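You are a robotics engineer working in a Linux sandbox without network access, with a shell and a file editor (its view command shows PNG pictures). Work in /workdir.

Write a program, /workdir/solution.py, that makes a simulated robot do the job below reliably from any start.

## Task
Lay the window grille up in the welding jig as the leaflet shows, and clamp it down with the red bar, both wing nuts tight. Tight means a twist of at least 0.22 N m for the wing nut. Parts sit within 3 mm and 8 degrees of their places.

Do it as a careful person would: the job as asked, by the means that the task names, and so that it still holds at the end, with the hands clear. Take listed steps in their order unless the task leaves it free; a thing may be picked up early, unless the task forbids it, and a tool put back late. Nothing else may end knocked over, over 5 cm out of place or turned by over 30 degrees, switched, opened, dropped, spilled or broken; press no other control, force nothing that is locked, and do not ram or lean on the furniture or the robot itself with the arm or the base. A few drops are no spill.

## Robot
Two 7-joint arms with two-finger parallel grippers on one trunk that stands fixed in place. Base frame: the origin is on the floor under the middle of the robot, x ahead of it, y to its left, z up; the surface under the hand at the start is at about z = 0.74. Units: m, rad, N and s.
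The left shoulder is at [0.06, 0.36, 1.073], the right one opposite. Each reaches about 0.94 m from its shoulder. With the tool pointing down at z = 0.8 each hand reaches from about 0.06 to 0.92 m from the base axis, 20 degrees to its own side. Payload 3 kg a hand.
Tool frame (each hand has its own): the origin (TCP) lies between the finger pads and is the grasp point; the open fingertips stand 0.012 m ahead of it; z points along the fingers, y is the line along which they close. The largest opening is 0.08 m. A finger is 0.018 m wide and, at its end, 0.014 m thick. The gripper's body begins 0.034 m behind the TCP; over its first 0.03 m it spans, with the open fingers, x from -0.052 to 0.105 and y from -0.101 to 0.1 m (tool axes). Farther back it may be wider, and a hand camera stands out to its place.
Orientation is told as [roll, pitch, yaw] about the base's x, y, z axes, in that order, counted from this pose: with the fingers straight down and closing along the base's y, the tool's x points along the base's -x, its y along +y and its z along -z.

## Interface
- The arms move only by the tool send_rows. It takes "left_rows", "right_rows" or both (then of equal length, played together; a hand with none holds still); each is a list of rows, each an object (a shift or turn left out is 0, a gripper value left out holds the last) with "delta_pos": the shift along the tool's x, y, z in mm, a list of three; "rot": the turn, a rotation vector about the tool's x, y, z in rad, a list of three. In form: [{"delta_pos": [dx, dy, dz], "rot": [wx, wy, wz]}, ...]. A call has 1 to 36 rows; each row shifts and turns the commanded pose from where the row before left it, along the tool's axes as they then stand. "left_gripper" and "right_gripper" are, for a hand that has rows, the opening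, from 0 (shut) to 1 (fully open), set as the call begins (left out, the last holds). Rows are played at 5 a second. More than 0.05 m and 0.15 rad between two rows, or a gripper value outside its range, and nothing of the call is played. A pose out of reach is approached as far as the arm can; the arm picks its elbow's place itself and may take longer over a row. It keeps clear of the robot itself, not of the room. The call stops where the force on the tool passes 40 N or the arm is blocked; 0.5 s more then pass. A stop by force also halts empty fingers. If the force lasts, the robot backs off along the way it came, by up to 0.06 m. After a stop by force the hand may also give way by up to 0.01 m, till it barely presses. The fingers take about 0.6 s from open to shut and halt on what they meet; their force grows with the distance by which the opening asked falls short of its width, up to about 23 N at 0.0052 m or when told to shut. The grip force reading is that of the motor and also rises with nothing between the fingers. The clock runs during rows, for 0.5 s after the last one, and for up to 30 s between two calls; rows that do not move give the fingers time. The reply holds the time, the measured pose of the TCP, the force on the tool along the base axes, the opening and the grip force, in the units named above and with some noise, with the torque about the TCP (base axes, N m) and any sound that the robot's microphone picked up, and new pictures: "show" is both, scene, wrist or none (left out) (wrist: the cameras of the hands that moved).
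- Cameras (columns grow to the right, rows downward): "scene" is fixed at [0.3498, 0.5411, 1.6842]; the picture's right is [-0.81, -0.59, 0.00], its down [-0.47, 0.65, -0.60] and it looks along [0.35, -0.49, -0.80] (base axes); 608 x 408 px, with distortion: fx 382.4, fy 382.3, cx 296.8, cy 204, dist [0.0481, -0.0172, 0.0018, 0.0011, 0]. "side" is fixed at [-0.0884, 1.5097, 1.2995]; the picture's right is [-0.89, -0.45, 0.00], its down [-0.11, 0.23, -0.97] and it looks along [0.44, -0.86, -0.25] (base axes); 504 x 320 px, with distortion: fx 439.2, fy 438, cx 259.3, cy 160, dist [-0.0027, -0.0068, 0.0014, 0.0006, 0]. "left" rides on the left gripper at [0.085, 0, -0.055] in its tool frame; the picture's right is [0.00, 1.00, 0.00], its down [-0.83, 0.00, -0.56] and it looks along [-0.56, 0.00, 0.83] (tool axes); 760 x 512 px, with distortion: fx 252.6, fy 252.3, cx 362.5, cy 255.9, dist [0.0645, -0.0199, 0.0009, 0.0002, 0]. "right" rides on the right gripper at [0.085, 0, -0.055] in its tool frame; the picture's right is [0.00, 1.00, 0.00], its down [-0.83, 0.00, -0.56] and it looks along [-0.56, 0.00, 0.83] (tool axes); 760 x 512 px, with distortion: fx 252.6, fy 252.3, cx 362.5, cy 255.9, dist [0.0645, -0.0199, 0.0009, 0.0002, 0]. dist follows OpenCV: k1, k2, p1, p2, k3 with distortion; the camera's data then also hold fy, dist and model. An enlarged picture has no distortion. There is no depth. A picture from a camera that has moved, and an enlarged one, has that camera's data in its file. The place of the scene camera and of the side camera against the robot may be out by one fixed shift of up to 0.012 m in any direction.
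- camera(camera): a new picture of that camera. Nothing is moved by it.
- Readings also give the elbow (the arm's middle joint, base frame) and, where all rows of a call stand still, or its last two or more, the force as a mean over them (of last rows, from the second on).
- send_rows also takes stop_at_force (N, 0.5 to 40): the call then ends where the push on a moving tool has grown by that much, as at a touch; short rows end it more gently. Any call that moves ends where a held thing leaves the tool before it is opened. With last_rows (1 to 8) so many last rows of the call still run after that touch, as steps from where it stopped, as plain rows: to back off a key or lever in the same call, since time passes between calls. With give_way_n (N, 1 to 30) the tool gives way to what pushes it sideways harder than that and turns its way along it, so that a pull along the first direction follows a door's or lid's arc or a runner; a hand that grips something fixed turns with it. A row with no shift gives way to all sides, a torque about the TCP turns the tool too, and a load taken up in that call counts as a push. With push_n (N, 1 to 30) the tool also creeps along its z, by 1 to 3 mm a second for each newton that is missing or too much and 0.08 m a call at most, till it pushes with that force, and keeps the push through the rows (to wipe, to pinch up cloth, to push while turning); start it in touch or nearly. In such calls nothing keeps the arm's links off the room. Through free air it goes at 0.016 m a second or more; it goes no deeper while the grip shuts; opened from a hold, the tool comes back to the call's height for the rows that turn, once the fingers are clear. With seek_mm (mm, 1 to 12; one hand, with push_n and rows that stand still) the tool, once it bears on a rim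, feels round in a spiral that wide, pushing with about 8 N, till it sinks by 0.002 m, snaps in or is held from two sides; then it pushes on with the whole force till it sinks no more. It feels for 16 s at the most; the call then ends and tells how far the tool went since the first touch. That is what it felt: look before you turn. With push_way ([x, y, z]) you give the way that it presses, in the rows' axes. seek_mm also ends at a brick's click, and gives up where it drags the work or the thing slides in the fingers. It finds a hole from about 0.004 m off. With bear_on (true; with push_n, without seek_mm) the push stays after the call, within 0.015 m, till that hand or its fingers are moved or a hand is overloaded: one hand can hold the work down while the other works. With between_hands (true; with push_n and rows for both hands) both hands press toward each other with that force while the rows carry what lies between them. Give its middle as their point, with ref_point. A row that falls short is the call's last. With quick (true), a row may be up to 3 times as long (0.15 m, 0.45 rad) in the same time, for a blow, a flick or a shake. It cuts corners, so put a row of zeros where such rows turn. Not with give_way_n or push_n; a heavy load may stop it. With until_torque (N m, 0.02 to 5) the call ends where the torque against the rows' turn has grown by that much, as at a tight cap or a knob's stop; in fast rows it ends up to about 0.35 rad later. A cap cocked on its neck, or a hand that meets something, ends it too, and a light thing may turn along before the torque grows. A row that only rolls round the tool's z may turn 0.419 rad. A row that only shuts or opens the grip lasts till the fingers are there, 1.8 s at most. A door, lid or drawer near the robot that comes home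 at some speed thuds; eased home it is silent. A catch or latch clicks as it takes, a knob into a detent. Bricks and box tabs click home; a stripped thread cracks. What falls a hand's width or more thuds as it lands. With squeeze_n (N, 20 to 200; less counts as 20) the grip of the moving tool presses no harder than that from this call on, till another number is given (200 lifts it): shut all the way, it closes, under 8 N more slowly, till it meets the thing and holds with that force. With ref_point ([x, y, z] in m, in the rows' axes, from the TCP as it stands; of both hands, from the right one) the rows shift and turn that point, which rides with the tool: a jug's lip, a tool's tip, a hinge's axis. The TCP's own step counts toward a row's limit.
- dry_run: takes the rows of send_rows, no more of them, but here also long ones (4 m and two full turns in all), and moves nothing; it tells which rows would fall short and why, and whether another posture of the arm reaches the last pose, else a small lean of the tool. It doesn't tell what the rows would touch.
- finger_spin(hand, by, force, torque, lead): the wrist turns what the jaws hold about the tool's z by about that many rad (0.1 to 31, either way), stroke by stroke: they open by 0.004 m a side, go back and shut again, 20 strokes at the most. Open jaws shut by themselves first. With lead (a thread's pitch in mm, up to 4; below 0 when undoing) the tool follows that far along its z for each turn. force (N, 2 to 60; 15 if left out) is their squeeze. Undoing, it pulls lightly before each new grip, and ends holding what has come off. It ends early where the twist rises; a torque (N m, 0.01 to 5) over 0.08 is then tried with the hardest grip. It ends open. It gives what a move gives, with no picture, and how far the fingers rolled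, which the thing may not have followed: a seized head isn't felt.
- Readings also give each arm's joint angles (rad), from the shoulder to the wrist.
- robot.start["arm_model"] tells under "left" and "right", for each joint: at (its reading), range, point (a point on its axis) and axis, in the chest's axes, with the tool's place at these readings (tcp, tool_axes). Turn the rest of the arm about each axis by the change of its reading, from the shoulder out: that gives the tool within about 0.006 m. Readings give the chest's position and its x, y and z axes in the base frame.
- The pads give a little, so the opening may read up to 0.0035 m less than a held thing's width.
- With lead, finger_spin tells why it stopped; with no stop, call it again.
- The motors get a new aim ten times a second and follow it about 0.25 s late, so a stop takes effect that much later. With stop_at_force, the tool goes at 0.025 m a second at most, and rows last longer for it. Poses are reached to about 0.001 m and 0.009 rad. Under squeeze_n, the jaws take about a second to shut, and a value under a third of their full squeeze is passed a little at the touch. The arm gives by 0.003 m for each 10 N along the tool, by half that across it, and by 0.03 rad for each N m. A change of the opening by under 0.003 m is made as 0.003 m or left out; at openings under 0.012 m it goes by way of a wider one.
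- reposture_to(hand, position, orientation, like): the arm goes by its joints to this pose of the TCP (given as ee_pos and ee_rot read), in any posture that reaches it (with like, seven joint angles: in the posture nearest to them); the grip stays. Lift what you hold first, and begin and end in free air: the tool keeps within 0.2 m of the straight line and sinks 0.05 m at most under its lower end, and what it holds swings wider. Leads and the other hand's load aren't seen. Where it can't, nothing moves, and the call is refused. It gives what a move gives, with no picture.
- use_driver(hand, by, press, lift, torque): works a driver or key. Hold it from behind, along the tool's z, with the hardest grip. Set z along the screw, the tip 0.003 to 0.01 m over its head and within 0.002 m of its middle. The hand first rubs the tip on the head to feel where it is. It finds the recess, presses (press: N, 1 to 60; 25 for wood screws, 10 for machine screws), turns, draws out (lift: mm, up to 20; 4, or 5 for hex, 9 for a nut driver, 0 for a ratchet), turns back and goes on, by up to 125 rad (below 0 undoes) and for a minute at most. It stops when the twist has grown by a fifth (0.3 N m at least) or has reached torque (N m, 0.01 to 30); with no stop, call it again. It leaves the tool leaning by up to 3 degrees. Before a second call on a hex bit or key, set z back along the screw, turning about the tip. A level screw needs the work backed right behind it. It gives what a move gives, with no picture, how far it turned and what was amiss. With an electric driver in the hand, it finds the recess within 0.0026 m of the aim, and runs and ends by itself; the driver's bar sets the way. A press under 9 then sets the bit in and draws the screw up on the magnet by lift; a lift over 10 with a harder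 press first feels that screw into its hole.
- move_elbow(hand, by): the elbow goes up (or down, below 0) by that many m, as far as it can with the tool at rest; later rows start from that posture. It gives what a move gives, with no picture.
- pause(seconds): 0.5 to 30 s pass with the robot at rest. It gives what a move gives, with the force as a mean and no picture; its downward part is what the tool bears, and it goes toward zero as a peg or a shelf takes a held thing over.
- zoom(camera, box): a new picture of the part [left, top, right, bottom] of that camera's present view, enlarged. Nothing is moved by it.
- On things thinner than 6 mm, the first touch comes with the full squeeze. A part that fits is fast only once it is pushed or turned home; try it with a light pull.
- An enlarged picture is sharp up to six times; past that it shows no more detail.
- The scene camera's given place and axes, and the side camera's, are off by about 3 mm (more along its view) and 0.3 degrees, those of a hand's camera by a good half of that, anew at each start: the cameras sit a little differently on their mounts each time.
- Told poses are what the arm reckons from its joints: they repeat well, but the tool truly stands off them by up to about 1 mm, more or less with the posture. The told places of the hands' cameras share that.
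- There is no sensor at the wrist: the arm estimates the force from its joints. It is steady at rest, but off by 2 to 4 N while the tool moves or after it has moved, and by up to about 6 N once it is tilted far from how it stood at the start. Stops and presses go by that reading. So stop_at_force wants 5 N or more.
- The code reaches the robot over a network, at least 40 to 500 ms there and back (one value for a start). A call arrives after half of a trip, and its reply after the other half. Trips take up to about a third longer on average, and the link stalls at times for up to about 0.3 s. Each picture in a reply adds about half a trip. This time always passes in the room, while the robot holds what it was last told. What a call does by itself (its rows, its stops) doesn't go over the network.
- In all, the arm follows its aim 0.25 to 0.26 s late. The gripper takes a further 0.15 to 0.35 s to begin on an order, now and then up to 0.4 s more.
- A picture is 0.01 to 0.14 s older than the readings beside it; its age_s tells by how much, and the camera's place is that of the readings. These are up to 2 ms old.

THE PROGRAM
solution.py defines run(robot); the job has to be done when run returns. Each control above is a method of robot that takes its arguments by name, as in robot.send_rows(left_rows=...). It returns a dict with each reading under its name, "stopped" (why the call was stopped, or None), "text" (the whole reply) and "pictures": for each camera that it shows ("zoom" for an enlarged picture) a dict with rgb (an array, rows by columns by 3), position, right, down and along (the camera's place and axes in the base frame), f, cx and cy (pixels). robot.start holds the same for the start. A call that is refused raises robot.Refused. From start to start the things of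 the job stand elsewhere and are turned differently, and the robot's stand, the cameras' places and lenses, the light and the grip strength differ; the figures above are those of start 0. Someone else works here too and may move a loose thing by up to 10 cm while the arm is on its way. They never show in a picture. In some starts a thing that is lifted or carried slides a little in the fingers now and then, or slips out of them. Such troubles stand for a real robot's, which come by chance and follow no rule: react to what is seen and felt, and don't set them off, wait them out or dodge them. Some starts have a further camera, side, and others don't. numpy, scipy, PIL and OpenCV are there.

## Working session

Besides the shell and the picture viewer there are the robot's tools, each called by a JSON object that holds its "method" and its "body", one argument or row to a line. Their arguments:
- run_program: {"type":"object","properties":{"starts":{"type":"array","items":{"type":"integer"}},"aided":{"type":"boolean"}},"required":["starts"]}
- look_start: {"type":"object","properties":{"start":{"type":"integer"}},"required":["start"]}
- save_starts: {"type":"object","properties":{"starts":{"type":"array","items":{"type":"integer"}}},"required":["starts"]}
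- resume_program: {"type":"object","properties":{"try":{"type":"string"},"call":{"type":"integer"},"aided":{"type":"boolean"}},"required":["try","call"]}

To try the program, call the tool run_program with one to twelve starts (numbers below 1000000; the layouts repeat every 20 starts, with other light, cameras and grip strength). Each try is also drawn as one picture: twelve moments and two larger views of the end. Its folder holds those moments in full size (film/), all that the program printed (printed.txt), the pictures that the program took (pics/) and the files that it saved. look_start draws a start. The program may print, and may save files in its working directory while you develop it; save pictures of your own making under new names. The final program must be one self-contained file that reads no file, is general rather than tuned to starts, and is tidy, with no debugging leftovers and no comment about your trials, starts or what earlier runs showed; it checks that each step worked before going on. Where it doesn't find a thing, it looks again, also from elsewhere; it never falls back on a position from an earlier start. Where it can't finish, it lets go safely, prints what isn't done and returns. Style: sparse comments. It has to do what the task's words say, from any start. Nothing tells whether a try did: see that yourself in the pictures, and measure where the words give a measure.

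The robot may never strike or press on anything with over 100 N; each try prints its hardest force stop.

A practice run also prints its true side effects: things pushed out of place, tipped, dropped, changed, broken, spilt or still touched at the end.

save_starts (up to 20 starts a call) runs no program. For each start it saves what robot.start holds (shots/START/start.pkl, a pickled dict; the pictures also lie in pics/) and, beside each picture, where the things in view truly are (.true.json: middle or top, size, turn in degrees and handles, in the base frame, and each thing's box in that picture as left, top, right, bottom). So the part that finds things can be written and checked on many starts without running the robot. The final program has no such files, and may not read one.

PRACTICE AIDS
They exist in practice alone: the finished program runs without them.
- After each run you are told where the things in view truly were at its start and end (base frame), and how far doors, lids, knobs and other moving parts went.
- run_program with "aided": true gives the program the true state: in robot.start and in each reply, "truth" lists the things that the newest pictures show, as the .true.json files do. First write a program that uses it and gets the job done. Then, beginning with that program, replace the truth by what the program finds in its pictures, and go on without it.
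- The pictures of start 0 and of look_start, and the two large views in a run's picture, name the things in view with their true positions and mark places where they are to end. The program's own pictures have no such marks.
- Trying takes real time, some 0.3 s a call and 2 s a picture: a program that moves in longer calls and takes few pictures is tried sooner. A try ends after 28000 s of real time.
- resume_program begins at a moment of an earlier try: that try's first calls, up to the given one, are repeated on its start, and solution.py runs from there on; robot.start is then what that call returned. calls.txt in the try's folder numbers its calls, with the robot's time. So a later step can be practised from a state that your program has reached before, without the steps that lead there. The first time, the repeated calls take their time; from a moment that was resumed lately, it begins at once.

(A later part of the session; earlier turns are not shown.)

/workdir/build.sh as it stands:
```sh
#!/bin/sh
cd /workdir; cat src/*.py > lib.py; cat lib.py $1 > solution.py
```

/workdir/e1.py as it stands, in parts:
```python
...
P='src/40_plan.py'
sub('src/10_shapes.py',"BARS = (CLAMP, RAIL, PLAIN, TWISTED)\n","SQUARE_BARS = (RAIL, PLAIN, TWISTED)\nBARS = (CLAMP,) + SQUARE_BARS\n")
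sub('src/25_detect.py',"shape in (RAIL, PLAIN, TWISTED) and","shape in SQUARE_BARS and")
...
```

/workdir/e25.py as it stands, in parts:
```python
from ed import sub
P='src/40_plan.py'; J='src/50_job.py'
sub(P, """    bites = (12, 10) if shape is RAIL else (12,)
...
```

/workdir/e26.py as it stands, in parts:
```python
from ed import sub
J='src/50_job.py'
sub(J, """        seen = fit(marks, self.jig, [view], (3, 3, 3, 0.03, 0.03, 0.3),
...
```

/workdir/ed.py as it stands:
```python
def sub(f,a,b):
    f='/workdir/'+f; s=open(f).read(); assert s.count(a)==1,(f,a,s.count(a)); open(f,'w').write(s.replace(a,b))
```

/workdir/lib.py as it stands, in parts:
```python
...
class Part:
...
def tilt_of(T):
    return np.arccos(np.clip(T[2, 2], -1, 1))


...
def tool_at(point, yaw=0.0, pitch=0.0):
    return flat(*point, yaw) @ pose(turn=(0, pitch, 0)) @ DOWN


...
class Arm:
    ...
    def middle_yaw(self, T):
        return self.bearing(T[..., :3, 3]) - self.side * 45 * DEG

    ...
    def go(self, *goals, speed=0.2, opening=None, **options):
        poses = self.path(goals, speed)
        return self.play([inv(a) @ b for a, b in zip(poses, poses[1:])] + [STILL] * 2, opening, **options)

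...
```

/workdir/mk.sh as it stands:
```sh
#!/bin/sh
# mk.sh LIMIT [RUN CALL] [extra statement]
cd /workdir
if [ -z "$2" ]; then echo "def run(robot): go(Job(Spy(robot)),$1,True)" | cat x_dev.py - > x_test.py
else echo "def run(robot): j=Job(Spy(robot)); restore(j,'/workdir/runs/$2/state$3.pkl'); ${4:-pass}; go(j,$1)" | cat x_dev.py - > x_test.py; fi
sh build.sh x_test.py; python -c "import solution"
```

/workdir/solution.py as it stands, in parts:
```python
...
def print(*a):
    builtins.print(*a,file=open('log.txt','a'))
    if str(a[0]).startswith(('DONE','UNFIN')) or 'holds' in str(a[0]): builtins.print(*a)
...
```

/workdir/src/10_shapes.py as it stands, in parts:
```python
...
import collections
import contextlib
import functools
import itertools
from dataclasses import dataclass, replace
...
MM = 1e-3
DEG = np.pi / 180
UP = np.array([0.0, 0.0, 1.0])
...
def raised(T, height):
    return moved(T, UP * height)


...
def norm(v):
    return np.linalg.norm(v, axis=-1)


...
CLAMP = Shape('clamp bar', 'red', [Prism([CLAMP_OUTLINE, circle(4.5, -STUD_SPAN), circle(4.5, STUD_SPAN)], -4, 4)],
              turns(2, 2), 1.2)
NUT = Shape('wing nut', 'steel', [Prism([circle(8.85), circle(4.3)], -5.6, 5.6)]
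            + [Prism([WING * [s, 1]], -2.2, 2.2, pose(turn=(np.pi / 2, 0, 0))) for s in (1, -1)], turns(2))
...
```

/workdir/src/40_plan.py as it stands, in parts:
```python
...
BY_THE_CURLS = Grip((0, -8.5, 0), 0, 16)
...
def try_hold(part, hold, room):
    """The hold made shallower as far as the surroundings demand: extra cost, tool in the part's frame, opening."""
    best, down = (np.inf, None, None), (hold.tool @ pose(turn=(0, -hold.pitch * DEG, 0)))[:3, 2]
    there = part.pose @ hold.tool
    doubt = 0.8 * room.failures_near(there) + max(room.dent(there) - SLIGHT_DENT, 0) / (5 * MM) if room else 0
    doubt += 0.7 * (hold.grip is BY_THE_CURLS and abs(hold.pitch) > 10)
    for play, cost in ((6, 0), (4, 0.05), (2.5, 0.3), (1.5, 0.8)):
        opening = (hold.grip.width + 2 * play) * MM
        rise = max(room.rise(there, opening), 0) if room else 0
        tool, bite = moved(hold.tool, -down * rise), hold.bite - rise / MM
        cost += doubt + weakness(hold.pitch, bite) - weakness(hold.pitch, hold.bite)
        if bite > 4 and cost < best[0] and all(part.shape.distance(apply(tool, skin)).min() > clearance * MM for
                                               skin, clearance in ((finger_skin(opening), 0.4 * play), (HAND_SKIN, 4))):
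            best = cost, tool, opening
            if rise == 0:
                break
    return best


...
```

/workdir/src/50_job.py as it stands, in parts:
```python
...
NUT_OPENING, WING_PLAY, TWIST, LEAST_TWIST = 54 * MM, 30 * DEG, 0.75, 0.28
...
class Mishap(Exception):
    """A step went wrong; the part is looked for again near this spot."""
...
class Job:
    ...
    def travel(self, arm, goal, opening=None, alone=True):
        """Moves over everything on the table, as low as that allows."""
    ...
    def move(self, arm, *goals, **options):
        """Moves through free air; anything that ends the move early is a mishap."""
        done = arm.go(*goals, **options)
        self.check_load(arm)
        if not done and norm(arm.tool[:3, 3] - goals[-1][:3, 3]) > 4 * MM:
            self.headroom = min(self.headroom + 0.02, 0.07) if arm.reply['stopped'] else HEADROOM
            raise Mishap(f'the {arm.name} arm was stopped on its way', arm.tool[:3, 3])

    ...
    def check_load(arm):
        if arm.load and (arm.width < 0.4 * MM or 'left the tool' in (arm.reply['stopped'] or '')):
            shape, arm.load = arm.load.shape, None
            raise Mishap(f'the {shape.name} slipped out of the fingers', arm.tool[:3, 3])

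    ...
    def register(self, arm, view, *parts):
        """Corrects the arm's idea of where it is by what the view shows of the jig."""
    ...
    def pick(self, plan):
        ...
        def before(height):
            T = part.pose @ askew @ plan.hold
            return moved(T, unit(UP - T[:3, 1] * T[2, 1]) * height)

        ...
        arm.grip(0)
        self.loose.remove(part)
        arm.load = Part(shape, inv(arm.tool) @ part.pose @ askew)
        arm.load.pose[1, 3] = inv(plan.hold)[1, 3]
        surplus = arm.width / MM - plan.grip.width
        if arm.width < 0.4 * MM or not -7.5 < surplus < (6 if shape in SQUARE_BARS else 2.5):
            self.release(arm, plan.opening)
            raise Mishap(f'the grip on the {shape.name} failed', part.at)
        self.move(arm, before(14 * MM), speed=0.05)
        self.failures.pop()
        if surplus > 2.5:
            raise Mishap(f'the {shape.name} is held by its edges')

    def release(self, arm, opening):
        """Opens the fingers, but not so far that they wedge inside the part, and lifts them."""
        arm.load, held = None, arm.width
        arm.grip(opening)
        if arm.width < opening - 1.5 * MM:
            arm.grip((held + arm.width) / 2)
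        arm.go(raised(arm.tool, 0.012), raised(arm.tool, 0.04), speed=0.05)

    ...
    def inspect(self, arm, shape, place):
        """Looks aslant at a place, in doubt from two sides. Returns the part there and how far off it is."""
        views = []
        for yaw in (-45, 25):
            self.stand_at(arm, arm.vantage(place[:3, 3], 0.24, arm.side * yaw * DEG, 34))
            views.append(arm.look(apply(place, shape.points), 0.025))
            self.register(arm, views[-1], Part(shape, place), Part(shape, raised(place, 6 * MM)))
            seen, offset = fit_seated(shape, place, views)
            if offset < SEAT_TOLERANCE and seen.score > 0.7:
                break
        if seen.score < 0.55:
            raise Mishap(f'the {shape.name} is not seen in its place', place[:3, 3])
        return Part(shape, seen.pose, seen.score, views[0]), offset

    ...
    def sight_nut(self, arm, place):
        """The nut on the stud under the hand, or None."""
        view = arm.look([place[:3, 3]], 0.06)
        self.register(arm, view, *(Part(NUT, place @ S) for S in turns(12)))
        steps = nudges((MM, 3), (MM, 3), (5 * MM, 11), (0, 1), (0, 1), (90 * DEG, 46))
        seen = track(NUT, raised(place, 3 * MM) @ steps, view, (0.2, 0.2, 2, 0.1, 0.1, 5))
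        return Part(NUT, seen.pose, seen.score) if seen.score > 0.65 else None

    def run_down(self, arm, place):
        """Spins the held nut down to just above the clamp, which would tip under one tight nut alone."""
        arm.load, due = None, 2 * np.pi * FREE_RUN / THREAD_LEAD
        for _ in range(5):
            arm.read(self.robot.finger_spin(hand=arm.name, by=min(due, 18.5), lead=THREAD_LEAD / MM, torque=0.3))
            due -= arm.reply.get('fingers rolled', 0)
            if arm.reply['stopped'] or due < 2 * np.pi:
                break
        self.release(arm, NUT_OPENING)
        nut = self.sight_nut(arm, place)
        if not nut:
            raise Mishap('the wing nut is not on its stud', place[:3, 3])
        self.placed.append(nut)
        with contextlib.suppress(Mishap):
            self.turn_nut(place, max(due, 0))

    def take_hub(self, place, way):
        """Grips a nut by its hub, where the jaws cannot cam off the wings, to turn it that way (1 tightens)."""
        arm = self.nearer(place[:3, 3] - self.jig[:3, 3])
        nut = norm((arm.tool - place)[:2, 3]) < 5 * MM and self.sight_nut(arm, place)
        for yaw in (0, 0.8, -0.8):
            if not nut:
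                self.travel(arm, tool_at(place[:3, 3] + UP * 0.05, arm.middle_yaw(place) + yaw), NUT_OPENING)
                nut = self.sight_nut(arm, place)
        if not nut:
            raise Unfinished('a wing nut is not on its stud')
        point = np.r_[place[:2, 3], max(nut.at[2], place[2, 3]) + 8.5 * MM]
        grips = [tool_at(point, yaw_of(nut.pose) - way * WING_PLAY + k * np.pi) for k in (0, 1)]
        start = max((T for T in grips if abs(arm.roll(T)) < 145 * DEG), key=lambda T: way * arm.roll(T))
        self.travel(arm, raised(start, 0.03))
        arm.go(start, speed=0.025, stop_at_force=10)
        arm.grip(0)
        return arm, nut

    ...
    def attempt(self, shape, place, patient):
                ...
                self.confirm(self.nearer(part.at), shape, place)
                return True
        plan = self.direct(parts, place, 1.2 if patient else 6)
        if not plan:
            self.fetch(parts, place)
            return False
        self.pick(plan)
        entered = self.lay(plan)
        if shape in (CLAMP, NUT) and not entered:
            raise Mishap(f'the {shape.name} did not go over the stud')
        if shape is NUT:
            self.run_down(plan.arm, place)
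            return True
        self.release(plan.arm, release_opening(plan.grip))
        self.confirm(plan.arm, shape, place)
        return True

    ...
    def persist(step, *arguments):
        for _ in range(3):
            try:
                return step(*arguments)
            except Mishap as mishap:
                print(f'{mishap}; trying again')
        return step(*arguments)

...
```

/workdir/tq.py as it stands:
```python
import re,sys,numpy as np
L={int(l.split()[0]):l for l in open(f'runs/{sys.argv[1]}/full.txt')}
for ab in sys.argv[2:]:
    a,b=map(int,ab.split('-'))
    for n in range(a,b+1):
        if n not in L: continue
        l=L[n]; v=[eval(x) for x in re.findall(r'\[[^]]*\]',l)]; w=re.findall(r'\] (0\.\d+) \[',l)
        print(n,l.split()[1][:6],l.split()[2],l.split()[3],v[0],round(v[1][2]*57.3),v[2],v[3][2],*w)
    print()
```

```bash
cd /workdir; export OMP_NUM_THREADS=1; cat t31.py; python t31.py | head -70; grep -n "pick\|trying\|==\|shove" runs/052_start217/log.txt | sed -n 14,75p | cut -c1-150
```

```text
import re,glob,collections
S=collections.defaultdict(lambda:[0,0,set()])
for f in sorted(glob.glob('runs/03[0-3]*/log.txt')+glob.glob('runs/04[4-9]*/log.txt')+glob.glob('runs/05*/log.txt')):
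    L=open(f).read().split('\n')
    for i,l in enumerate(L):
        m=re.search(r'pick (.) c\S+ at\[(.*?)\] t(\d+) g(\S+)/(\S+)/(\S+) o(\d+) tcp(\S+) p(\S+) ',l)
        if not m: continue
        w=int(m[6]); out=None
        for k in L[i+1:i+14]:
            if ' pick ' in k or '==' in k: break
            if ' grip ' in k and out is None and 'the ' not in k: out='ok'; n=int(k.split()[0][1:])
            if out and ('grip on' in k or ('left the tool' in k or 'passed its' in k) and int(k.split()[0][1:])<=n+1): out='bad'; break
            if out and ('track' in k or 'observe' in k): break
        if not out: continue
        p=abs(int(m[9])); t=int(m[3])
        key=(w, 'p<=10' if p<=10 else 'p<=20' if p<=20 else 'p<=30' if p<=30 else 'p>30', 'flat' if t<4 else 'tilted')
        S[key][out=='bad']+=1
        if out=='bad': S[key][2].add(f[5:17].replace('_start','s'))
for k in sorted(S): print(k,'ok',S[k][0],'bad',S[k][1],*sorted(S[k][2]))
(3, 'p<=10', 'flat') ok 1 bad 0
(3, 'p<=20', 'flat') ok 1 bad 0
(3, 'p<=30', 'flat') ok 1 bad 0
(3, 'p<=30', 'tilted') ok 1 bad 0
(3, 'p>30', 'tilted') ok 1 bad 0
(12, 'p<=10', 'flat') ok 306 bad 5 031s118 044s150 052s211
(12, 'p<=10', 'tilted') ok 10 bad 4 031s118
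(12, 'p<=20', 'flat') ok 23 bad 2 031s118
(12, 'p<=30', 'flat') ok 1 bad 0
(16, 'p<=10', 'flat') ok 126 bad 0
(16, 'p<=10', 'tilted') ok 33 bad 0
(16, 'p<=20', 'tilted') ok 1 bad 0
(16, 'p<=30', 'flat') ok 1 bad 12 044s149 052s217
(16, 'p<=30', 'tilted') ok 11 bad 0
(16, 'p>30', 'tilted') ok 3 bad 0
(18, 'p>30', 'tilted') ok 1 bad 0
(21, 'p<=10', 'flat') ok 22 bad 0
(21, 'p<=20', 'flat') ok 27 bad 0
(21, 'p<=20', 'tilted') ok 4 bad 0
(21, 'p<=30', 'flat') ok 2 bad 0
(21, 'p<=30', 'tilted') ok 4 bad 0
(21, 'p>30', 'flat') ok 31 bad 0
(21, 'p>30', 'tilted') ok 1 bad 0
(22, 'p<=10', 'flat') ok 64 bad 0
(22, 'p<=10', 'tilted') ok 4 bad 0
(24, 'p<=10', 'flat') ok 20 bad 1 052s211
(24, 'p<=10', 'tilted') ok 1 bad 0
(24, 'p<=20', 'flat') ok 13 bad 1 033s134
(24, 'p<=30', 'flat') ok 1 bad 0
(24, 'p<=30', 'tilted') ok 2 bad 0
(39, 'p<=10', 'flat') ok 43 bad 0
(39, 'p<=10', 'tilted') ok 2 bad 0
(39, 'p<=20', 'tilted') ok 2 bad 0
(40, 'p<=10', 'flat') ok 115 bad 1 052s204
(40, 'p<=10', 'tilted') ok 5 bad 0
(40, 'p<=20', 'tilted') ok 4 bad 0
(40, 'p<=30', 'tilted') ok 4 bad 0
(40, 'p>30', 'tilted') ok 23 bad 0
(52, 'p<=10', 'flat') ok 50 bad 0
(52, 'p<=10', 'tilted') ok 6 bad 2 044s143 052s217
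(52, 'p<=20', 'flat') ok 20 bad 0
(52, 'p<=30', 'flat') ok 12 bad 0
(52, 'p<=30', 'tilted') ok 6 bad 0
(52, 'p>30', 'flat') ok 4 bad 0
(52, 'p>30', 'tilted') ok 2 bad 0
(56, 'p<=10', 'flat') ok 71 bad 0
(56, 'p<=10', 'tilted') ok 14 bad 0
(56, 'p<=20', 'flat') ok 13 bad 0
(56, 'p<=30', 'flat') ok 4 bad 0
(56, 'p<=30', 'tilted') ok 1 bad 0
72:#123 == 5 twisted bar cpu42 mem439
73:  #123 pick l c0.0 at[675.5 159.7 754.9] t0 g0/90/12 o24 tcp8 p-0 roll0 sl108 to [657.5  11. ]
84:#140 == 6 scroll cpu43 mem439
85:  #140 pick r c0.9 at[ 660.  -234.5  754.8] t0 g0/0/16 o19 tcp8 p0 roll0 sl103 to [699.7 -92.5]
98:#157 == 7 scroll cpu46 mem448
99:  #157 pick r c1.3 at[ 773.9 -234.3  755. ] t0 g0/90/52 o64 tcp12 p-0 roll0 sl184 to [615.3 -92.6]
114:#177 == 8 scroll cpu48 mem448
115:  #177 pick r c2.0 at[ 843.5 -454.1  751.3] t11 g0/90/52 o64 tcp12 p-2 roll11 sl274 to [440.   -3.7]
119:the grip on the scroll failed; trying again
121:  #186 pick r c3.4 at[ 866.6 -465.8  744.7] t0 g0/0/16 o21 tcp15 p25 roll0 sl207 to [440.   -3.7]
124:the grip on the scroll failed; trying again
126:  #195 pick r c4.2 at[ 867.8 -466.   744.7] t0 g0/0/16 o21 tcp15 p25 roll0 sl207 to [440.   -3.7]
130:the scroll slipped out of the fingers; trying again
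132:  #203 pick r c3.4 at[ 861.8 -478.2  744.9] t0 g0/0/16 o21 tcp15 p25 roll0 sl207 to [440.   -3.7]
136:the scroll slipped out of the fingers; trying again
138:  #211 pick r c3.4 at[ 856.3 -486.   745. ] t0 g0/0/16 o21 tcp15 p25 roll0 sl207 to [440.   -3.7]
142:the scroll slipped out of the fingers; trying again
144:  #219 pick r c4.2 at[ 855.6 -484.7  744.7] t0 g0/0/16 o21 tcp15 p25 roll0 sl207 to [440.   -3.7]
148:the scroll slipped out of the fingers; trying again
150:  #227 pick r c4.2 at[ 863.9 -475.2  744.8] t0 g0/0/16 o21 tcp15 p25 roll0 sl207 to [440.   -3.7]
154:the scroll slipped out of the fingers; trying again
159:  #243 pick r c4.6 at[ 850.3 -312.9  749.7] t10 g-7/99/3 o8 tcp15 p-25 roll0 sl307 to [440.   -3.7]
163:  #255 pick l c0.9 at[439.4  -1.9 744.8] t0 g0/0/16 o19 tcp8 p-0 roll0 sl83 to [699.6  45.5]
177:#274 == 9 scroll cpu105 mem454
178:  #274 pick r c3.4 at[ 868.8 -465.8  744.8] t0 g0/0/16 o21 tcp15 p25 roll0 sl207 to [440.   -3.7]
182:the scroll slipped out of the fingers; trying again
184:  #283 pick r c3.4 at[ 864.4 -475.9  744.9] t0 g0/0/16 o21 tcp15 p25 roll0 sl207 to [440.   -3.7]
188:the scroll slipped out of the fingers; trying again
190:  #291 pick r c3.4 at[ 856.9 -486.9  744.9] t0 g0/0/16 o21 tcp15 p25 roll0 sl207 to [440.   -3.7]
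194:the scroll slipped out of the fingers; trying again
196:  #299 pick r c4.2 at[ 856.1 -485.8  744.9] t0 g0/0/16 o21 tcp15 p25 roll0 sl207 to [440.   -3.7]
199:the grip on the scroll failed; trying again
201:  #308 pick r c5.0 at[ 857.7 -486.2  744.9] t0 g0/0/16 o21 tcp15 p25 roll0 sl207 to [440.   -3.7]
205:the scroll slipped out of the fingers; trying again
207:  #316 pick r c5.3 at[ 855.9 -485.5  744.8] t0 g-8/-43/3 o15 tcp15 p30 roll0 sl184 to [440.   -3.7]
211:  #328 pick r c0.8 at[442.6  -4.9 744.9] t0 g0/0/16 o19 tcp8 p-0 roll0 sl117 to [615.2  45.4]
224:#344 == 10 ring cpu135 mem454
225:  #344 pick r c1.3 at[ 673.6 -404.5  754.6] t0 g0/120/56 o68 tcp12 p0 roll0 sl65 to [713.8 -23.5]
238:#363 == 11 ring cpu137 mem454
239:  #363 pick r c1.3 at[ 719.6 -311.1  754.6] t0 g0/120/56 o68 tcp12 p0 roll0 sl162 to [601.2 -23.6]
252:#382 == 12 diamond cpu140 mem454
253:  #382 pick r c1.5 at[ 366.2 -250.8  744.9] t0 g0/135/39 o51 tcp13 p10 roll0 sl80 to [657.5 -23.5]
266:#400 == 13 spear tip cpu141 mem454
267:  #400 pick r c0.9 at[ 559.1 -343.3  755. ] t0 g0/90/24 o36 tcp8 p0 roll0 sl25 to [774.5 -58. ]
280:#417 == 14 spear tip cpu143 mem454
281:  #417 pick l c0.9 at[ 447.  -188.3  744.8] t0 g0/90/24 o36 tcp9 p-5 roll0 sl21 to [774.5  11. ]
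295:#438 == 15 clamp bar cpu146 mem454
296:  #438 pick l c0.5 at[675.8 379.1 753.1] t0 g0/90/22 o34 tcp10 p0 roll0 sl92 to [657.5 -23.5]
307:#456 == 16 wing nut cpu149 mem454
308:  #456 pick r c0.0 at[ 472.6 -376.5  744.6] t0 g0/0/40 o52 tcp13 p-0 roll0 sl171 to [ 657.6 -153.6]
323:#481 == 17 wing nut cpu151 mem454
324:  #481 pick r c0.0 at[ 569.4 -395.5  754.7] t0 g0/0/40 o52 tcp13 p-0 roll0 sl46 to [657.4 106.6]
341:#509 == tighten
```

```bash
cd /workdir; export OMP_NUM_THREADS=1; mkdir -p bak/src052; cp src/*.py bak/src052/; head -20 src/10_shapes.py; cat > e27.py <<'EOF'
from ed import sub
J='src/50_job.py'
sub('src/10_shapes.py','import contextlib\n','import contextlib\nimport copy\n')
sub('src/40_plan.py',"""    doubt += 0.7 * (hold.grip is BY_THE_CURLS and abs(hold.pitch) > 10)
""","""    if hold.grip is BY_THE_CURLS and abs(hold.pitch) > 10:
        doubt += 0.7 if tilt_of(part.pose) > 5 * DEG else 3
""")
sub(J,"""            self.register(arm, views[-1], Part(shape, place), Part(shape, raised(place, 6 * MM)))
""","""            # A narrow view from this far off lines up with the jig, but is too coarse to correct the arm by.
            self.register(copy.copy(arm), views[-1], Part(shape, place), Part(shape, raised(place, 6 * MM)))
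""")
sub(J,"""        self.move(arm, before(14 * MM), speed=0.05)
        self.failures.pop()
""","""        if not self.comes_free(arm, before(14 * MM)):
            self.release(arm, plan.opening)
            raise Mishap(f'the {shape.name} is stuck', part.at)
        self.failures.pop()
""")
sub(J,"""    def release(self, arm, opening):
""","""    def comes_free(self, arm, goal):
        \"\"\"Lifts the held part with a light pull; returns whether it came along.\"\"\"
        arm.go(goal, speed=0.015, stop_at_force=16)
        self.check_load(arm)
        return goal[2, 3] - arm.tool[2, 3] < 6 * MM

    def release(self, arm, opening):
""")
sub(J,"""        if shape in (CLAMP, NUT) and not entered:
""","""        if shape in (CLAMP, NUT) and not entered and self.comes_free(plan.arm, raised(plan.arm.tool, 14 * MM)):
""")
sub(J,"""    def run_down(self, arm, place):
""","""    def find_nut(self, arm, place):
        \"\"\"The nut on this stud, looked for from several sides, or None.\"\"\"
        nut = norm((arm.tool - place)[:2, 3]) < 5 * MM and self.sight_nut(arm, place)
        for yaw in (0, 0.8, -0.8):
            if not nut:
                self.travel(arm, tool_at(place[:3, 3] + UP * 0.05, arm.middle_yaw(place) + yaw), NUT_OPENING)
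                nut = self.sight_nut(arm, place)
        return nut

    def run_down(self, arm, place):
""")
sub(J,"""        nut = self.sight_nut(arm, place)
        if not nut:
            raise Mishap('the wing nut is not on its stud', place[:3, 3])
""","""        nut = self.persist(self.find_nut, arm, place)
        if not nut:
            raise Mishap('the wing nut is not on its stud', place[:3, 3])
""")
sub(J,"""        nut = norm((arm.tool - place)[:2, 3]) < 5 * MM and self.sight_nut(arm, place)
        for yaw in (0, 0.8, -0.8):
            if not nut:
                self.travel(arm, tool_at(place[:3, 3] + UP * 0.05, arm.middle_yaw(place) + yaw), NUT_OPENING)
                nut = self.sight_nut(arm, place)
        if not nut:
            raise Unfinished""","""        nut = self.find_nut(arm, place)
        if not nut:
            raise Unfinished""")
EOF
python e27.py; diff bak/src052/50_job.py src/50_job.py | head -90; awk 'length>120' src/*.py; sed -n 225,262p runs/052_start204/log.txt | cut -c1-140
```

```text
"""Lays the window grille up in the welding jig and clamps it down.

Poses are 4x4 matrices in the base frame. The jig's frame sits on its plate in the middle of the
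grille, x toward the spear tips. Shapes are drawn in millimetres; everything else is in metres.
"""
import collections
import contextlib
import functools
import itertools
from dataclasses import dataclass, replace

import cv2
import numpy as np
from scipy.interpolate import CubicSpline
from scipy.spatial import ConvexHull
from scipy.spatial.transform import Rotation

MM = 1e-3
DEG = np.pi / 180
UP = np.array([0.0, 0.0, 1.0])
273c273,275
<         self.move(arm, before(14 * MM), speed=0.05)
---
>         if not self.comes_free(arm, before(14 * MM)):
>             self.release(arm, plan.opening)
>             raise Mishap(f'the {shape.name} is stuck', part.at)
277a280,285
>     def comes_free(self, arm, goal):
>         """Lifts the held part with a light pull; returns whether it came along."""
>         arm.go(goal, speed=0.015, stop_at_force=16)
>         self.check_load(arm)
>         return goal[2, 3] - arm.tool[2, 3] < 6 * MM
> 
376c384,385
<             self.register(arm, views[-1], Part(shape, place), Part(shape, raised(place, 6 * MM)))
---
>             # A narrow view from this far off lines up with the jig, but is too coarse to correct the arm by.
>             self.register(copy.copy(arm), views[-1], Part(shape, place), Part(shape, raised(place, 6 * MM)))
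447a457,465
>     def find_nut(self, arm, place):
>         """The nut on this stud, looked for from several sides, or None."""
>         nut = norm((arm.tool - place)[:2, 3]) < 5 * MM and self.sight_nut(arm, place)
>         for yaw in (0, 0.8, -0.8):
>             if not nut:
>                 self.travel(arm, tool_at(place[:3, 3] + UP * 0.05, arm.middle_yaw(place) + yaw), NUT_OPENING)
>                 nut = self.sight_nut(arm, place)
>         return nut
> 
457c475
<         nut = self.sight_nut(arm, place)
---
>         nut = self.persist(self.find_nut, arm, place)
467,471c485
<         nut = norm((arm.tool - place)[:2, 3]) < 5 * MM and self.sight_nut(arm, place)
<         for yaw in (0, 0.8, -0.8):
<             if not nut:
<                 self.travel(arm, tool_at(place[:3, 3] + UP * 0.05, arm.middle_yaw(place) + yaw), NUT_OPENING)
<                 nut = self.sight_nut(arm, place)
---
>         nut = self.find_nut(arm, place)
617c631
<         if shape in (CLAMP, NUT) and not entered:
---
>         if shape in (CLAMP, NUT) and not entered and self.comes_free(plan.arm, raised(plan.arm.tool, 14 * MM)):
  #311 track 0.73 [-0.3 -1.4 -4.5][22.8  5.  -0.1]
  #311 inspect 0.6 0.96 [ 0.6 -0.2  0. ][ 0.  -0.   0.1] 
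#311 == 14 spear tip cpu72 mem440
  #311 pick r c1.9 at[ 596.8 -230.5  753.4] t0 g0/121/21 o33 tcp13 p25 roll0 sl17 to [773.9 110.2]
  #313 again 0.94 [-0.3 -0.2  0.3][-0.  -0.  -0.1] 
  #316 grip 19.8
  #319 track 0.98 [-0.7 -0.5  0.1][-0.1  1.7  1.5]
  #319 track 1.00 [-0.4 -0.3  0.7][0.3 0.3 1.9]
  #319 track 1.00 [-0.4 -0.2  0.7][0.2 0.3 1.9]
  #321 track 0.98 [-0.1 -0.  -0.1][ 0.  -0.   0.1]
  #321 track 0.98 [-0.1 -0.  -0.1][ 0.  -0.   0.1]
  #321 track 0.98 [-0.1 -0.  -0.1][ 0.  -0.   0.1]
  #326 lower True [ 0.4  0.1 -0.1][ 0.  -0.2 -0. ] F[-1.3, -1.3, -0.9] w19.8 partz 10.7
  #330 register 0.70 n232 [ 0.5  1.3 -3. ][-0.  -0.  -0.1]
  #330 track 0.93 [ 1.  -0.3  0. ][-0.  -0.  -0.5]
  #330 track 0.81 [-0.1 -1.5 -4.5][22.7  5.1 -1. ]
  #330 inspect 1.0 0.93 [ 1.  -0.2  0. ][-0.  -0.  -0.6] 
  #332 reposture [ 0.6  0.9  0.   1.1  0.   0.9 -0.2]
  #335 review 15
#335 == 15 clamp bar cpu74 mem440
  #335 pick l c0.5 at[673.9 477.4 751.7] t0 g0/90/22 o34 tcp10 p-0 roll0 sl140 to [656.9  75.6]
  #337 again 0.94 [ 1.3 -0.7  0. ][ 0.  0. -0.] 
  #341 grip 21.8
  #344 track 1.00 [ 0.1 -1.5  0.4][ 0.3  0.  -0.1]
  #344 track 1.00 [ 0.1 -6.1  0. ][ 0.  -0.  -0.1]
  #346 track 1.00 [ 0.1 -1.9  0.6][0.1 0.  0. ]
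  #346 track 0.98 [0. 0. 0.][ 0. -0.  0.]
  #348 lower True [ 0.5 -0.1  0. ][-0.1 -0.  -0.1] F[0.1, 0.7, -3.4] w21.8 partz 16.0
  #352 track 0.90 [ 0.5 -0.4  0. ][-0.  -0.   0.1]
  #352 track 0.76 [-1.5 -1.4 -3. ][-0.9 16.8 -0. ]
  #352 inspect 0.8 0.90 [ 0.5 -0.4  0. ][-0.  -0.   0.1] 
#352 == 16 wing nut cpu76 mem440
  #352 pick r c0.0 at[ 459.8 -140.3  743. ] t0 g0/0/40 o52 tcp13 p-0 roll0 sl133 to [656.9 -54.5]
  #355 again 0.95 [-0.7 -2.2  3.9][ 0.1 -0.  -0.1] 
  #358 grip 39.0
  #361 register 0.52 n597 [-0.4 -1.   1.7][ 0.  -0.  -0.4]
  #361 track 0.98 [-0.2  0.1  0.1][-0.1 -0.  -0. ]
  #361 track 0.97 [-0.1 -0.1  0.2][-0.1  0.1 -0. ]
```

```bash
cd /workdir; export OMP_NUM_THREADS=1; sh mk.sh 40 052_start204 352 "a=j.arms[1]; j.loose.sort(key=lambda p: norm(p.at-[.46,-.14,.743])); j.loose.pop(0); a.load=Part(NUT,np.eye(4)); print('DONE free', j.comes_free(a, raised(a.tool,.014)), a.reply['text'][:600]); j.run_down(a, j.open_places()[0][1]); print('DONE bare stud', j.find_nut(j.arms[0], j.open_places()[0][1]))"; tail -1 solution.py
```

```text
def run(robot): j=Job(Spy(robot)); restore(j,'/workdir/runs/052_start204/state352.pkl'); a=j.arms[1]; j.loose.sort(key=lambda p: norm(p.at-[.46,-.14,.743])); j.loose.pop(0); a.load=Part(NUT,np.eye(4)); print('DONE free', j.comes_free(a, raised(a.tool,.014)), a.reply['text'][:600]); j.run_down(a, j.open_places()[0][1]); print('DONE bare stud', j.find_nut(j.arms[0], j.open_places()[0][1])); go(j,40)
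```

{"method": "resume_program", "body": {
  "try": "052_start204",
  "call": 451
}}

```text
start 204: the program crashed; ended at 1035 s after 13 calls; force stops 0; side effects: none; picture: runs/053_start204/film.png
truly, at the start (base frame, m): long rail middle [0.675, 0.401, 0.756], turned -90.0 degrees; long rail middle [0.675, 0.437, 0.756], turned -90.0 degrees; plain bar middle [0.735, 0.325, 0.756], turned -90.0 degrees; plain bar middle [0.647, 0.364, 0.756], turned 89.0 degrees; twisted bar middle [0.675, 0.257, 0.756], turned -90.0 degrees; twisted bar middle [0.675, 0.293, 0.756], turned -90.0 degrees; iron scroll middle [0.773, -0.135, 0.756], turned -90.0 degrees; iron scroll middle [0.811, -0.223, 0.756], turned 57.0 degrees; iron scroll middle [0.819, -0.363, 0.754], turned -65.0 degrees; iron scroll middle [0.666, -0.121, 0.756], turned 93.0 degrees; iron ring middle [0.673, -0.221, 0.756], turned -90.0 degrees; iron ring middle [0.664, -0.336, 0.756], turned -51.0 degrees; brass diamond middle [0.461, -0.048, 0.746], turned -118.0 degrees; brass spear tip middle [0.504, -0.223, 0.752], turned 61.0 degrees; brass spear tip middle [0.596, -0.23, 0.756], turned 98.0 degrees; clamp bar middle [0.675, 0.477, 0.754], turned -90.0 degrees
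truly, at the end (base frame, m): long rail middle [0.566, 0.076, 0.762], turned 180.0 degrees; long rail middle [0.747, 0.075, 0.762], turned 180.0 degrees; plain bar middle [0.656, 0.18, 0.762], turned -90.0 degrees; plain bar middle [0.656, -0.028, 0.762], turned 90.0 degrees; twisted bar middle [0.657, 0.111, 0.762], turned -90.0 degrees; twisted bar middle [0.657, 0.041, 0.762], turned -176.0 degrees; iron scroll middle [0.7, 0.145, 0.762], turned -93.0 degrees; iron scroll middle [0.614, 0.006, 0.762], turned 90.0 degrees; iron scroll middle [0.615, 0.145, 0.762], turned -90.0 degrees; iron scroll middle [0.698, 0.006, 0.762], turned 90.0 degrees; iron ring middle [0.6, 0.075, 0.762], turned -129.0 degrees; iron ring middle [0.713, 0.075, 0.762], turned -94.0 degrees; brass diamond middle [0.656, 0.076, 0.762], turned -90.0 degrees; brass spear tip middle [0.774, 0.04, 0.762], turned -90.0 degrees; brass spear tip middle [0.774, 0.11, 0.762], turned -90.0 degrees; clamp bar middle [0.657, 0.075, 0.772], turned 180.0 degrees
DONE free True time: 992.9
left_ee_pos: [0.479, 0.515, 0.9552]
left_ee_rot: [0.0, 0.002, -0.002]
left_force: [-1.5, -0.1, -0.2]
left_mean force: [-1.55, -0.01, -0.2]
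left_torque: [0.11, -0.11, 0.22]
left_width: 0.0797
left_grasp_force: 0.0
left_joint angles: [-0.452, -0.122, 0.099, 2.543, 0.019, 0.723, -0.37]
left_elbow: [0.102, 0.3721, 1.3971]
right_ee_pos: [0.658, -0.0523, 0.8155]
right_ee_rot: [-0.002, 0.005, 2.36]
right_force: [-0.4, 0.7, -1.1]
right_mean force: [-0.22, 0.8, -1.1]
right_torque: [0.1, 0.05, -0.12]
right_width: 0.039
right_grasp_force: 37.9
right_joint angles: [0.412, 0.717, 0.072, 1.71, -
Traceback (most recent call last):
  File "solution.py", line 2387, in run
    def run(robot): j=Job(Spy(robot)); restore(j,'/workdir/runs/052_start204/state352.pkl'); a=j.arms[1]; j.loose.sort(key=lambda p: norm(p.at-[.46,-.14,.743])); j.loose.pop(0); a.load=Part(NUT,np.eye(4)); print('DONE free', j.comes_free(a, raised(a.tool,.014)), a.reply['text'][:600]); j.run_down(a, j.open_places()[0][1]); print('DONE bare stud', j.find_nut(j.arms[0], j.open_places()[0][1])); go(j,40)
                                                                                                                                                                                                                                                                                               ~~~~~~~~~~^^^^^^^^^^^^^^^^^^^^^^^^^^
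  File "solution.py", line 2029, in run_down
    raise Mishap('the wing nut is not on its stud', place[:3, 3])
<run_path>.Mishap: the wing nut is not on its stud
```

```bash
cd /workdir; python tq.py 052_start204 439-460; cat runs/053_start204/log.txt | cut -c1-200 | tail -20; grep -n "^45[0-3]" runs/052_start204/calls.txt | cut -c1-600
```

```text
439 send_r r 963.3 [0.4419, -0.0027, 0.772] 81 [-1.0, 0.6, -1.4] -0.09 0.039
440 send_r r 967.4 [0.6573, -0.0522, 0.8146] 135 [-1.2, 0.3, -1.1] 0.01 0.039
442 send_r r 969.2 [0.6577, -0.0523, 0.8106] 135 [-1.0, -0.5, -0.9] 0.09 0.039
444 send_r r 971.1 [0.6577, -0.0523, 0.8075] 135 [-0.5, 0.3, -0.4] 0.01 0.039
445 send_r r 972.9 [0.6579, -0.0521, 0.8068] 135 [-0.7, 0.2, -0.1] -0.07 0.039
446 send_r r 976.8 [0.6574, -0.0521, 0.8068] 135 [0.1, 0.6, 2.6] -0.07 0.039
447 send_r r 978.4 [0.657, -0.052, 0.8069] 135 [-0.7, 0.9, 0.6] -0.08 0.039
448 send_r r 982.1 [0.6571, -0.0517, 0.8069] 135 [-1.0, 0.1, 3.0] -0.11 0.039
449 send_r r 983.7 [0.6567, -0.0517, 0.8069] 135 [-0.4, 0.3, 0.3] -0.09 0.039
450 send_r r 988.2 [0.6567, -0.0542, 0.8051] 135 [-5.3, -3.2, -0.2] -0.13 0.039
451 send_r r 989.9 [0.6562, -0.0542, 0.8014] 135 [-4.7, -2.1, 1.1] 0.08 0.039
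452 send_r r 993.8 [0.4467, -0.0009, 0.7971] 80 [-2.1, -1.0, 1.4] -0.14 0.039
453 send_r r 995.1 [0.4467, -0.0009, 0.797] 80 [-0.4, 0.3, -1.5] -0.11 0.039
454 send_r r 996.9 [0.4464, -0.0014, 0.7967] 80 [0.3, -1.2, 0.3] 0.02 0.0397
455 send_r r 998.5 [0.4406, -0.0025, 0.8196] 80 [-0.9, -0.2, -0.4] 0.09 0.0
456 send_r r 1001.6 [0.486, 0.0401, 0.9168] 43 [-2.1, 0.6, 0.2] -0.05 0.08
458 send_r r 1009.3 [0.5203, -0.3782, 0.7913] 91 [-0.1, -0.1, 0.3] 0.06 0.0518
460 send_r r 1013.9 [0.5748, -0.3373, 0.917] 33 [-0.8, -0.3, -0.5] -0.04 0.08

left_mean force: [-1.55, -0.01, -0.2]
left_torque: [0.11, -0.11, 0.22]
left_width: 0.0797
left_grasp_force: 0.0
left_joint angles: [-0.452, -0.122, 0.099, 2.543, 0.019, 0.723, -0.37]
left_elbow: [0.102, 0.3721, 1.3971]
right_ee_pos: [0.658, -0.0523, 0.8155]
right_ee_rot: [-0.002, 0.005, 2.36]
right_force: [-0.4, 0.7, -1.1]
right_mean force: [-0.22, 0.8, -1.1]
right_torque: [0.1, 0.05, -0.12]
right_width: 0.039
right_grasp_force: 37.9
right_joint angles: [0.412, 0.717, 0.072, 1.71, -
    #356 ! ['stopped: the grip shut on nothing']
  #359 register 0.91 n586 [-0.9 -2.1  3.2][-0.   0.  -0.5]
  #359 track 0.28 [1.1 1.  1.6][ -0.    0.  -93.1]
  #361 track 0.40 [0.  1.  6.1][-0.   0.  71.9]
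  #363 track 0.37 [-1.2  0.9 -3.3][  0.   -0.  -63.7]
  #365 track 0.36 [1.  1.  5.5][-0.  -0.  28.9]
450:450 988.2 s send_rows
451:451 989.9 s send_rows
452:452 993.8 s send_rows
453:453 995.1 s send_rows
```

```bash
cd /workdir; export OMP_NUM_THREADS=1; python - <<'EOF'
from ed import sub
sub('src/50_job.py',"raised(plan.arm.tool, 14 * MM)):","raised(plan.arm.tool, 0.03)):")
EOF
sh mk.sh 6 052_start204 352 "a=j.arms[1]; j.loose.sort(key=lambda p: norm(p.at-[.46,-.14,.743])); j.loose.pop(0); j.release(a,.054); j.look_for(NUT,a.tool[:3,3],.22+NUT.radius,0)"
```

```text
(no output)
```

{"method": "resume_program", "body": {
  "try": "052_start204",
  "call": 451
}}

```text
start 204: the program ran to its end; ended at 1663 s after 163 calls; force stops 0; side effects: none; picture: runs/054_start204/film.png
truly, at the start (base frame, m): long rail middle [0.675, 0.401, 0.756], turned -90.0 degrees; long rail middle [0.675, 0.437, 0.756], turned -90.0 degrees; plain bar middle [0.735, 0.325, 0.756], turned -90.0 degrees; plain bar middle [0.647, 0.364, 0.756], turned 89.0 degrees; twisted bar middle [0.675, 0.257, 0.756], turned -90.0 degrees; twisted bar middle [0.675, 0.293, 0.756], turned -90.0 degrees; iron scroll middle [0.773, -0.135, 0.756], turned -90.0 degrees; iron scroll middle [0.811, -0.223, 0.756], turned 57.0 degrees; iron scroll middle [0.819, -0.363, 0.754], turned -65.0 degrees; iron scroll middle [0.666, -0.121, 0.756], turned 93.0 degrees; iron ring middle [0.673, -0.221, 0.756], turned -90.0 degrees; iron ring middle [0.664, -0.336, 0.756], turned -51.0 degrees; brass diamond middle [0.461, -0.048, 0.746], turned -118.0 degrees; brass spear tip middle [0.504, -0.223, 0.752], turned 61.0 degrees; brass spear tip middle [0.596, -0.23, 0.756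], turned 98.0 degrees; clamp bar middle [0.675, 0.477, 0.754], turned -90.0 degrees
truly, at the end (base frame, m): long rail middle [0.565, 0.076, 0.762], turned 180.0 degrees; long rail middle [0.746, 0.076, 0.762], turned 180.0 degrees; plain bar middle [0.655, 0.18, 0.762], turned -90.0 degrees; plain bar middle [0.656, -0.028, 0.762], turned 90.0 degrees; twisted bar middle [0.656, 0.111, 0.762], turned -90.0 degrees; twisted bar middle [0.656, 0.041, 0.762], turned -91.0 degrees; iron scroll middle [0.699, 0.146, 0.762], turned -93.0 degrees; iron scroll middle [0.613, 0.006, 0.762], turned 90.0 degrees; iron scroll middle [0.614, 0.145, 0.762], turned -90.0 degrees; iron scroll middle [0.698, 0.007, 0.762], turned 90.0 degrees; iron ring middle [0.599, 0.075, 0.762], turned -128.0 degrees; iron ring middle [0.712, 0.076, 0.762], turned -94.0 degrees; brass diamond middle [0.655, 0.076, 0.762], turned -90.0 degrees; brass spear tip middle [0.774, 0.041, 0.762], turned -90.0 degrees; brass spear tip middle [0.773, 0.111, 0.762], turned -90.0 degrees; clamp bar middle [0.656, 0.075, 0.772], turned -180.0 degrees
the right wing nut holds 0.53 N m
the left wing nut holds 1.04 N m
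DONE 515 mishaps 1 elbow 0.129 cpu 37
```

```bash
cd /workdir; cut -c1-170 runs/054_start204/log.txt | grep -v " track " | head -70
```

```text
  #358 observe wi71/t40
  #360 look_for 0.65[655.2 -56.  783.3]t3 
#360 == 16 wing nut cpu13 mem325
  #360 pick l c0.0 at[655.2 -56.  783.3] t3 g0/0/40 o52 tcp13 p0 roll0 sl77 to [656.9 -54.5]
  #362 reposture [ 0.4  0.4  0.2  1.8 -0.3  0.9  1.3]
  #365 register 1.00 n6 [ 0.  -0.4  0.1][ 0.  -0.   0.1]
  #365 again 0.97 [1.6 1.6 4.2][ 1.8 -1.6 -0.4] 
  #368 grip 39.0
    #375 ! ['stopped in row 7 (left hand): touch']
  #375 lower True [ 0.  -0.   1.4][ 0.3 -0.1 -0.1] F[1.0, 1.2, 0.9] w39.0 partz 33.9
  #380 register 0.89 n661 [ 0.1 -1.3  1.3][ 0.   0.  -0.2]
  #383 register 0.86 n598 [-1.2 -2.3  3. ][-0.   0.  -0.5]
  #386 grip 17.0
  #386 take_hub r 1.0 yaw 26 roll 104
  #389 turn_nut 87 False
#389 == 17 wing nut cpu17 mem362
  #389 pick r c0.7 at[ 521.6 -373.7  747.4] t40 g0/0/40 o52 tcp12 p38 roll11 sl149 to [439.4  -4.4]
  #391 again 0.32 [ 4.1 -0.3  0. ][0.3 0.4 4.2] 
the wing nut is not where it was; trying again
  #393 observe wi66/t123
  #393 pick r c19.8 at[ 524.9 -378.4  747.9] t123 g0/0/40 o52 tcp5 p57 roll68 sl77 to [439.4  -4.4]
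  #395 again 0.93 [-0.1 -0.1  1. ][1.1 0.2 0.2] 
  #398 grip 39.0
  #401 reposture [-0.1  0.3  0.   2.5  0.   0.4 -1.6]
  #407 observe wi82/t123
  #407 pick r c18.7 at[433.8 -14.5 747.9] t123 g0/0/40 o52 tcp5 p62 roll53 sl248 to [439.4  -4.4]
  #409 again 0.96 [ 0.2 -0.2  0.6][ 1.6 -0.5 -0.8] 
  #412 grip 38.7
  #419 observe wi87/t123
  #419 pick r c8.6 at[431.7   7.3 747.7] t123 g0/0/40 o52 tcp5 p82 roll33 sl63 to [439.4  -4.4]
  #421 reposture [ 0.9  0.4 -0.2  1.8  0.1  1.3 -0.1]
  #423 again 0.95 [0.7 0.4 1. ][-2.1 -1.6  0.6] 
  #426 grip 38.7
  #433 observe wi85
  #433 pick l c0.0 at[439.8   1.2 743.3] t0 g0/0/40 o52 tcp13 p-0 roll0 sl187 to [656.9 205.7]
  #435 reposture [ 0.5  0.4  0.2  1.8 -0.1  1.3  0.1]
  #438 again 0.94 [ 0.4  0.3 -0. ][0.  0.  0.3] 
  #441 grip 39.0
  #444 register 0.83 n289 [ 0.1  1.2 -2. ][-0.  -0.   0.5]
    #448 ! ['stopped in row 7 (left hand): touch']
  #448 lower True [-0.3 -0.1  2.5][-0.2 -0.2  0.2] F[-1.8, -1.1, 2.1] w39.0 partz 35.0
  #453 register 0.92 n216 [-0.7  0.2  1.9][ 0.  -0.  -0.2]
  #457 grip 17.0
  #457 take_hub l 1.0 yaw 31 roll 60
  #460 turn_nut 77 False
#460 == tighten
  #464 grip 17.0
  #464 take_hub l 1.0 yaw -49 roll -20
    #465 ! ['stopped in row 20 (left hand): the torque grew by the amount asked']
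  #467 turn_nut 2880 True
  #473 grip 17.0
  #473 take_hub r 1.0 yaw -64 roll 14
    #474 ! ['stopped in row 29 (right hand): the torque grew by the amount asked']
  #476 turn_nut 2880 True
  #480 grip 17.0
  #480 take_hub r -1 yaw -16 roll -58
the right wing nut holds 0.53 N m
  #491 grip 17.0
  #491 take_hub r 1.0 yaw -5 roll 73
    #492 ! ['stopped in row 4 (right hand): the torque grew by the amount asked']
  #494 turn_nut 360 True
  #500 grip 17.0
  #500 take_hub l -1 yaw 45 roll -46
the left wing nut holds 1.04 N m
  #511 grip 17.0
  #511 take_hub l 1.0 yaw 53 roll 83
    #512 ! ['stopped in row 3 (left hand): the torque grew by the amount asked']
  #514 turn_nut 360 True
DONE 515 mishaps 1 elbow 0.129 cpu 37
```

```bash
cd /workdir; export OMP_NUM_THREADS=1; awk 'length>120' src/*.py; sh build.sh; python -c "import solution; print('ok')"; python -m pyflakes solution.py 2>/dev/null | head; wc -l solution.py; grep -n "pickle\|open(\|truth\|Spy" solution.py; mkdir -p bak/src055; cp src/*.py bak/src055/
```

```text
ok
2268 solution.py
```

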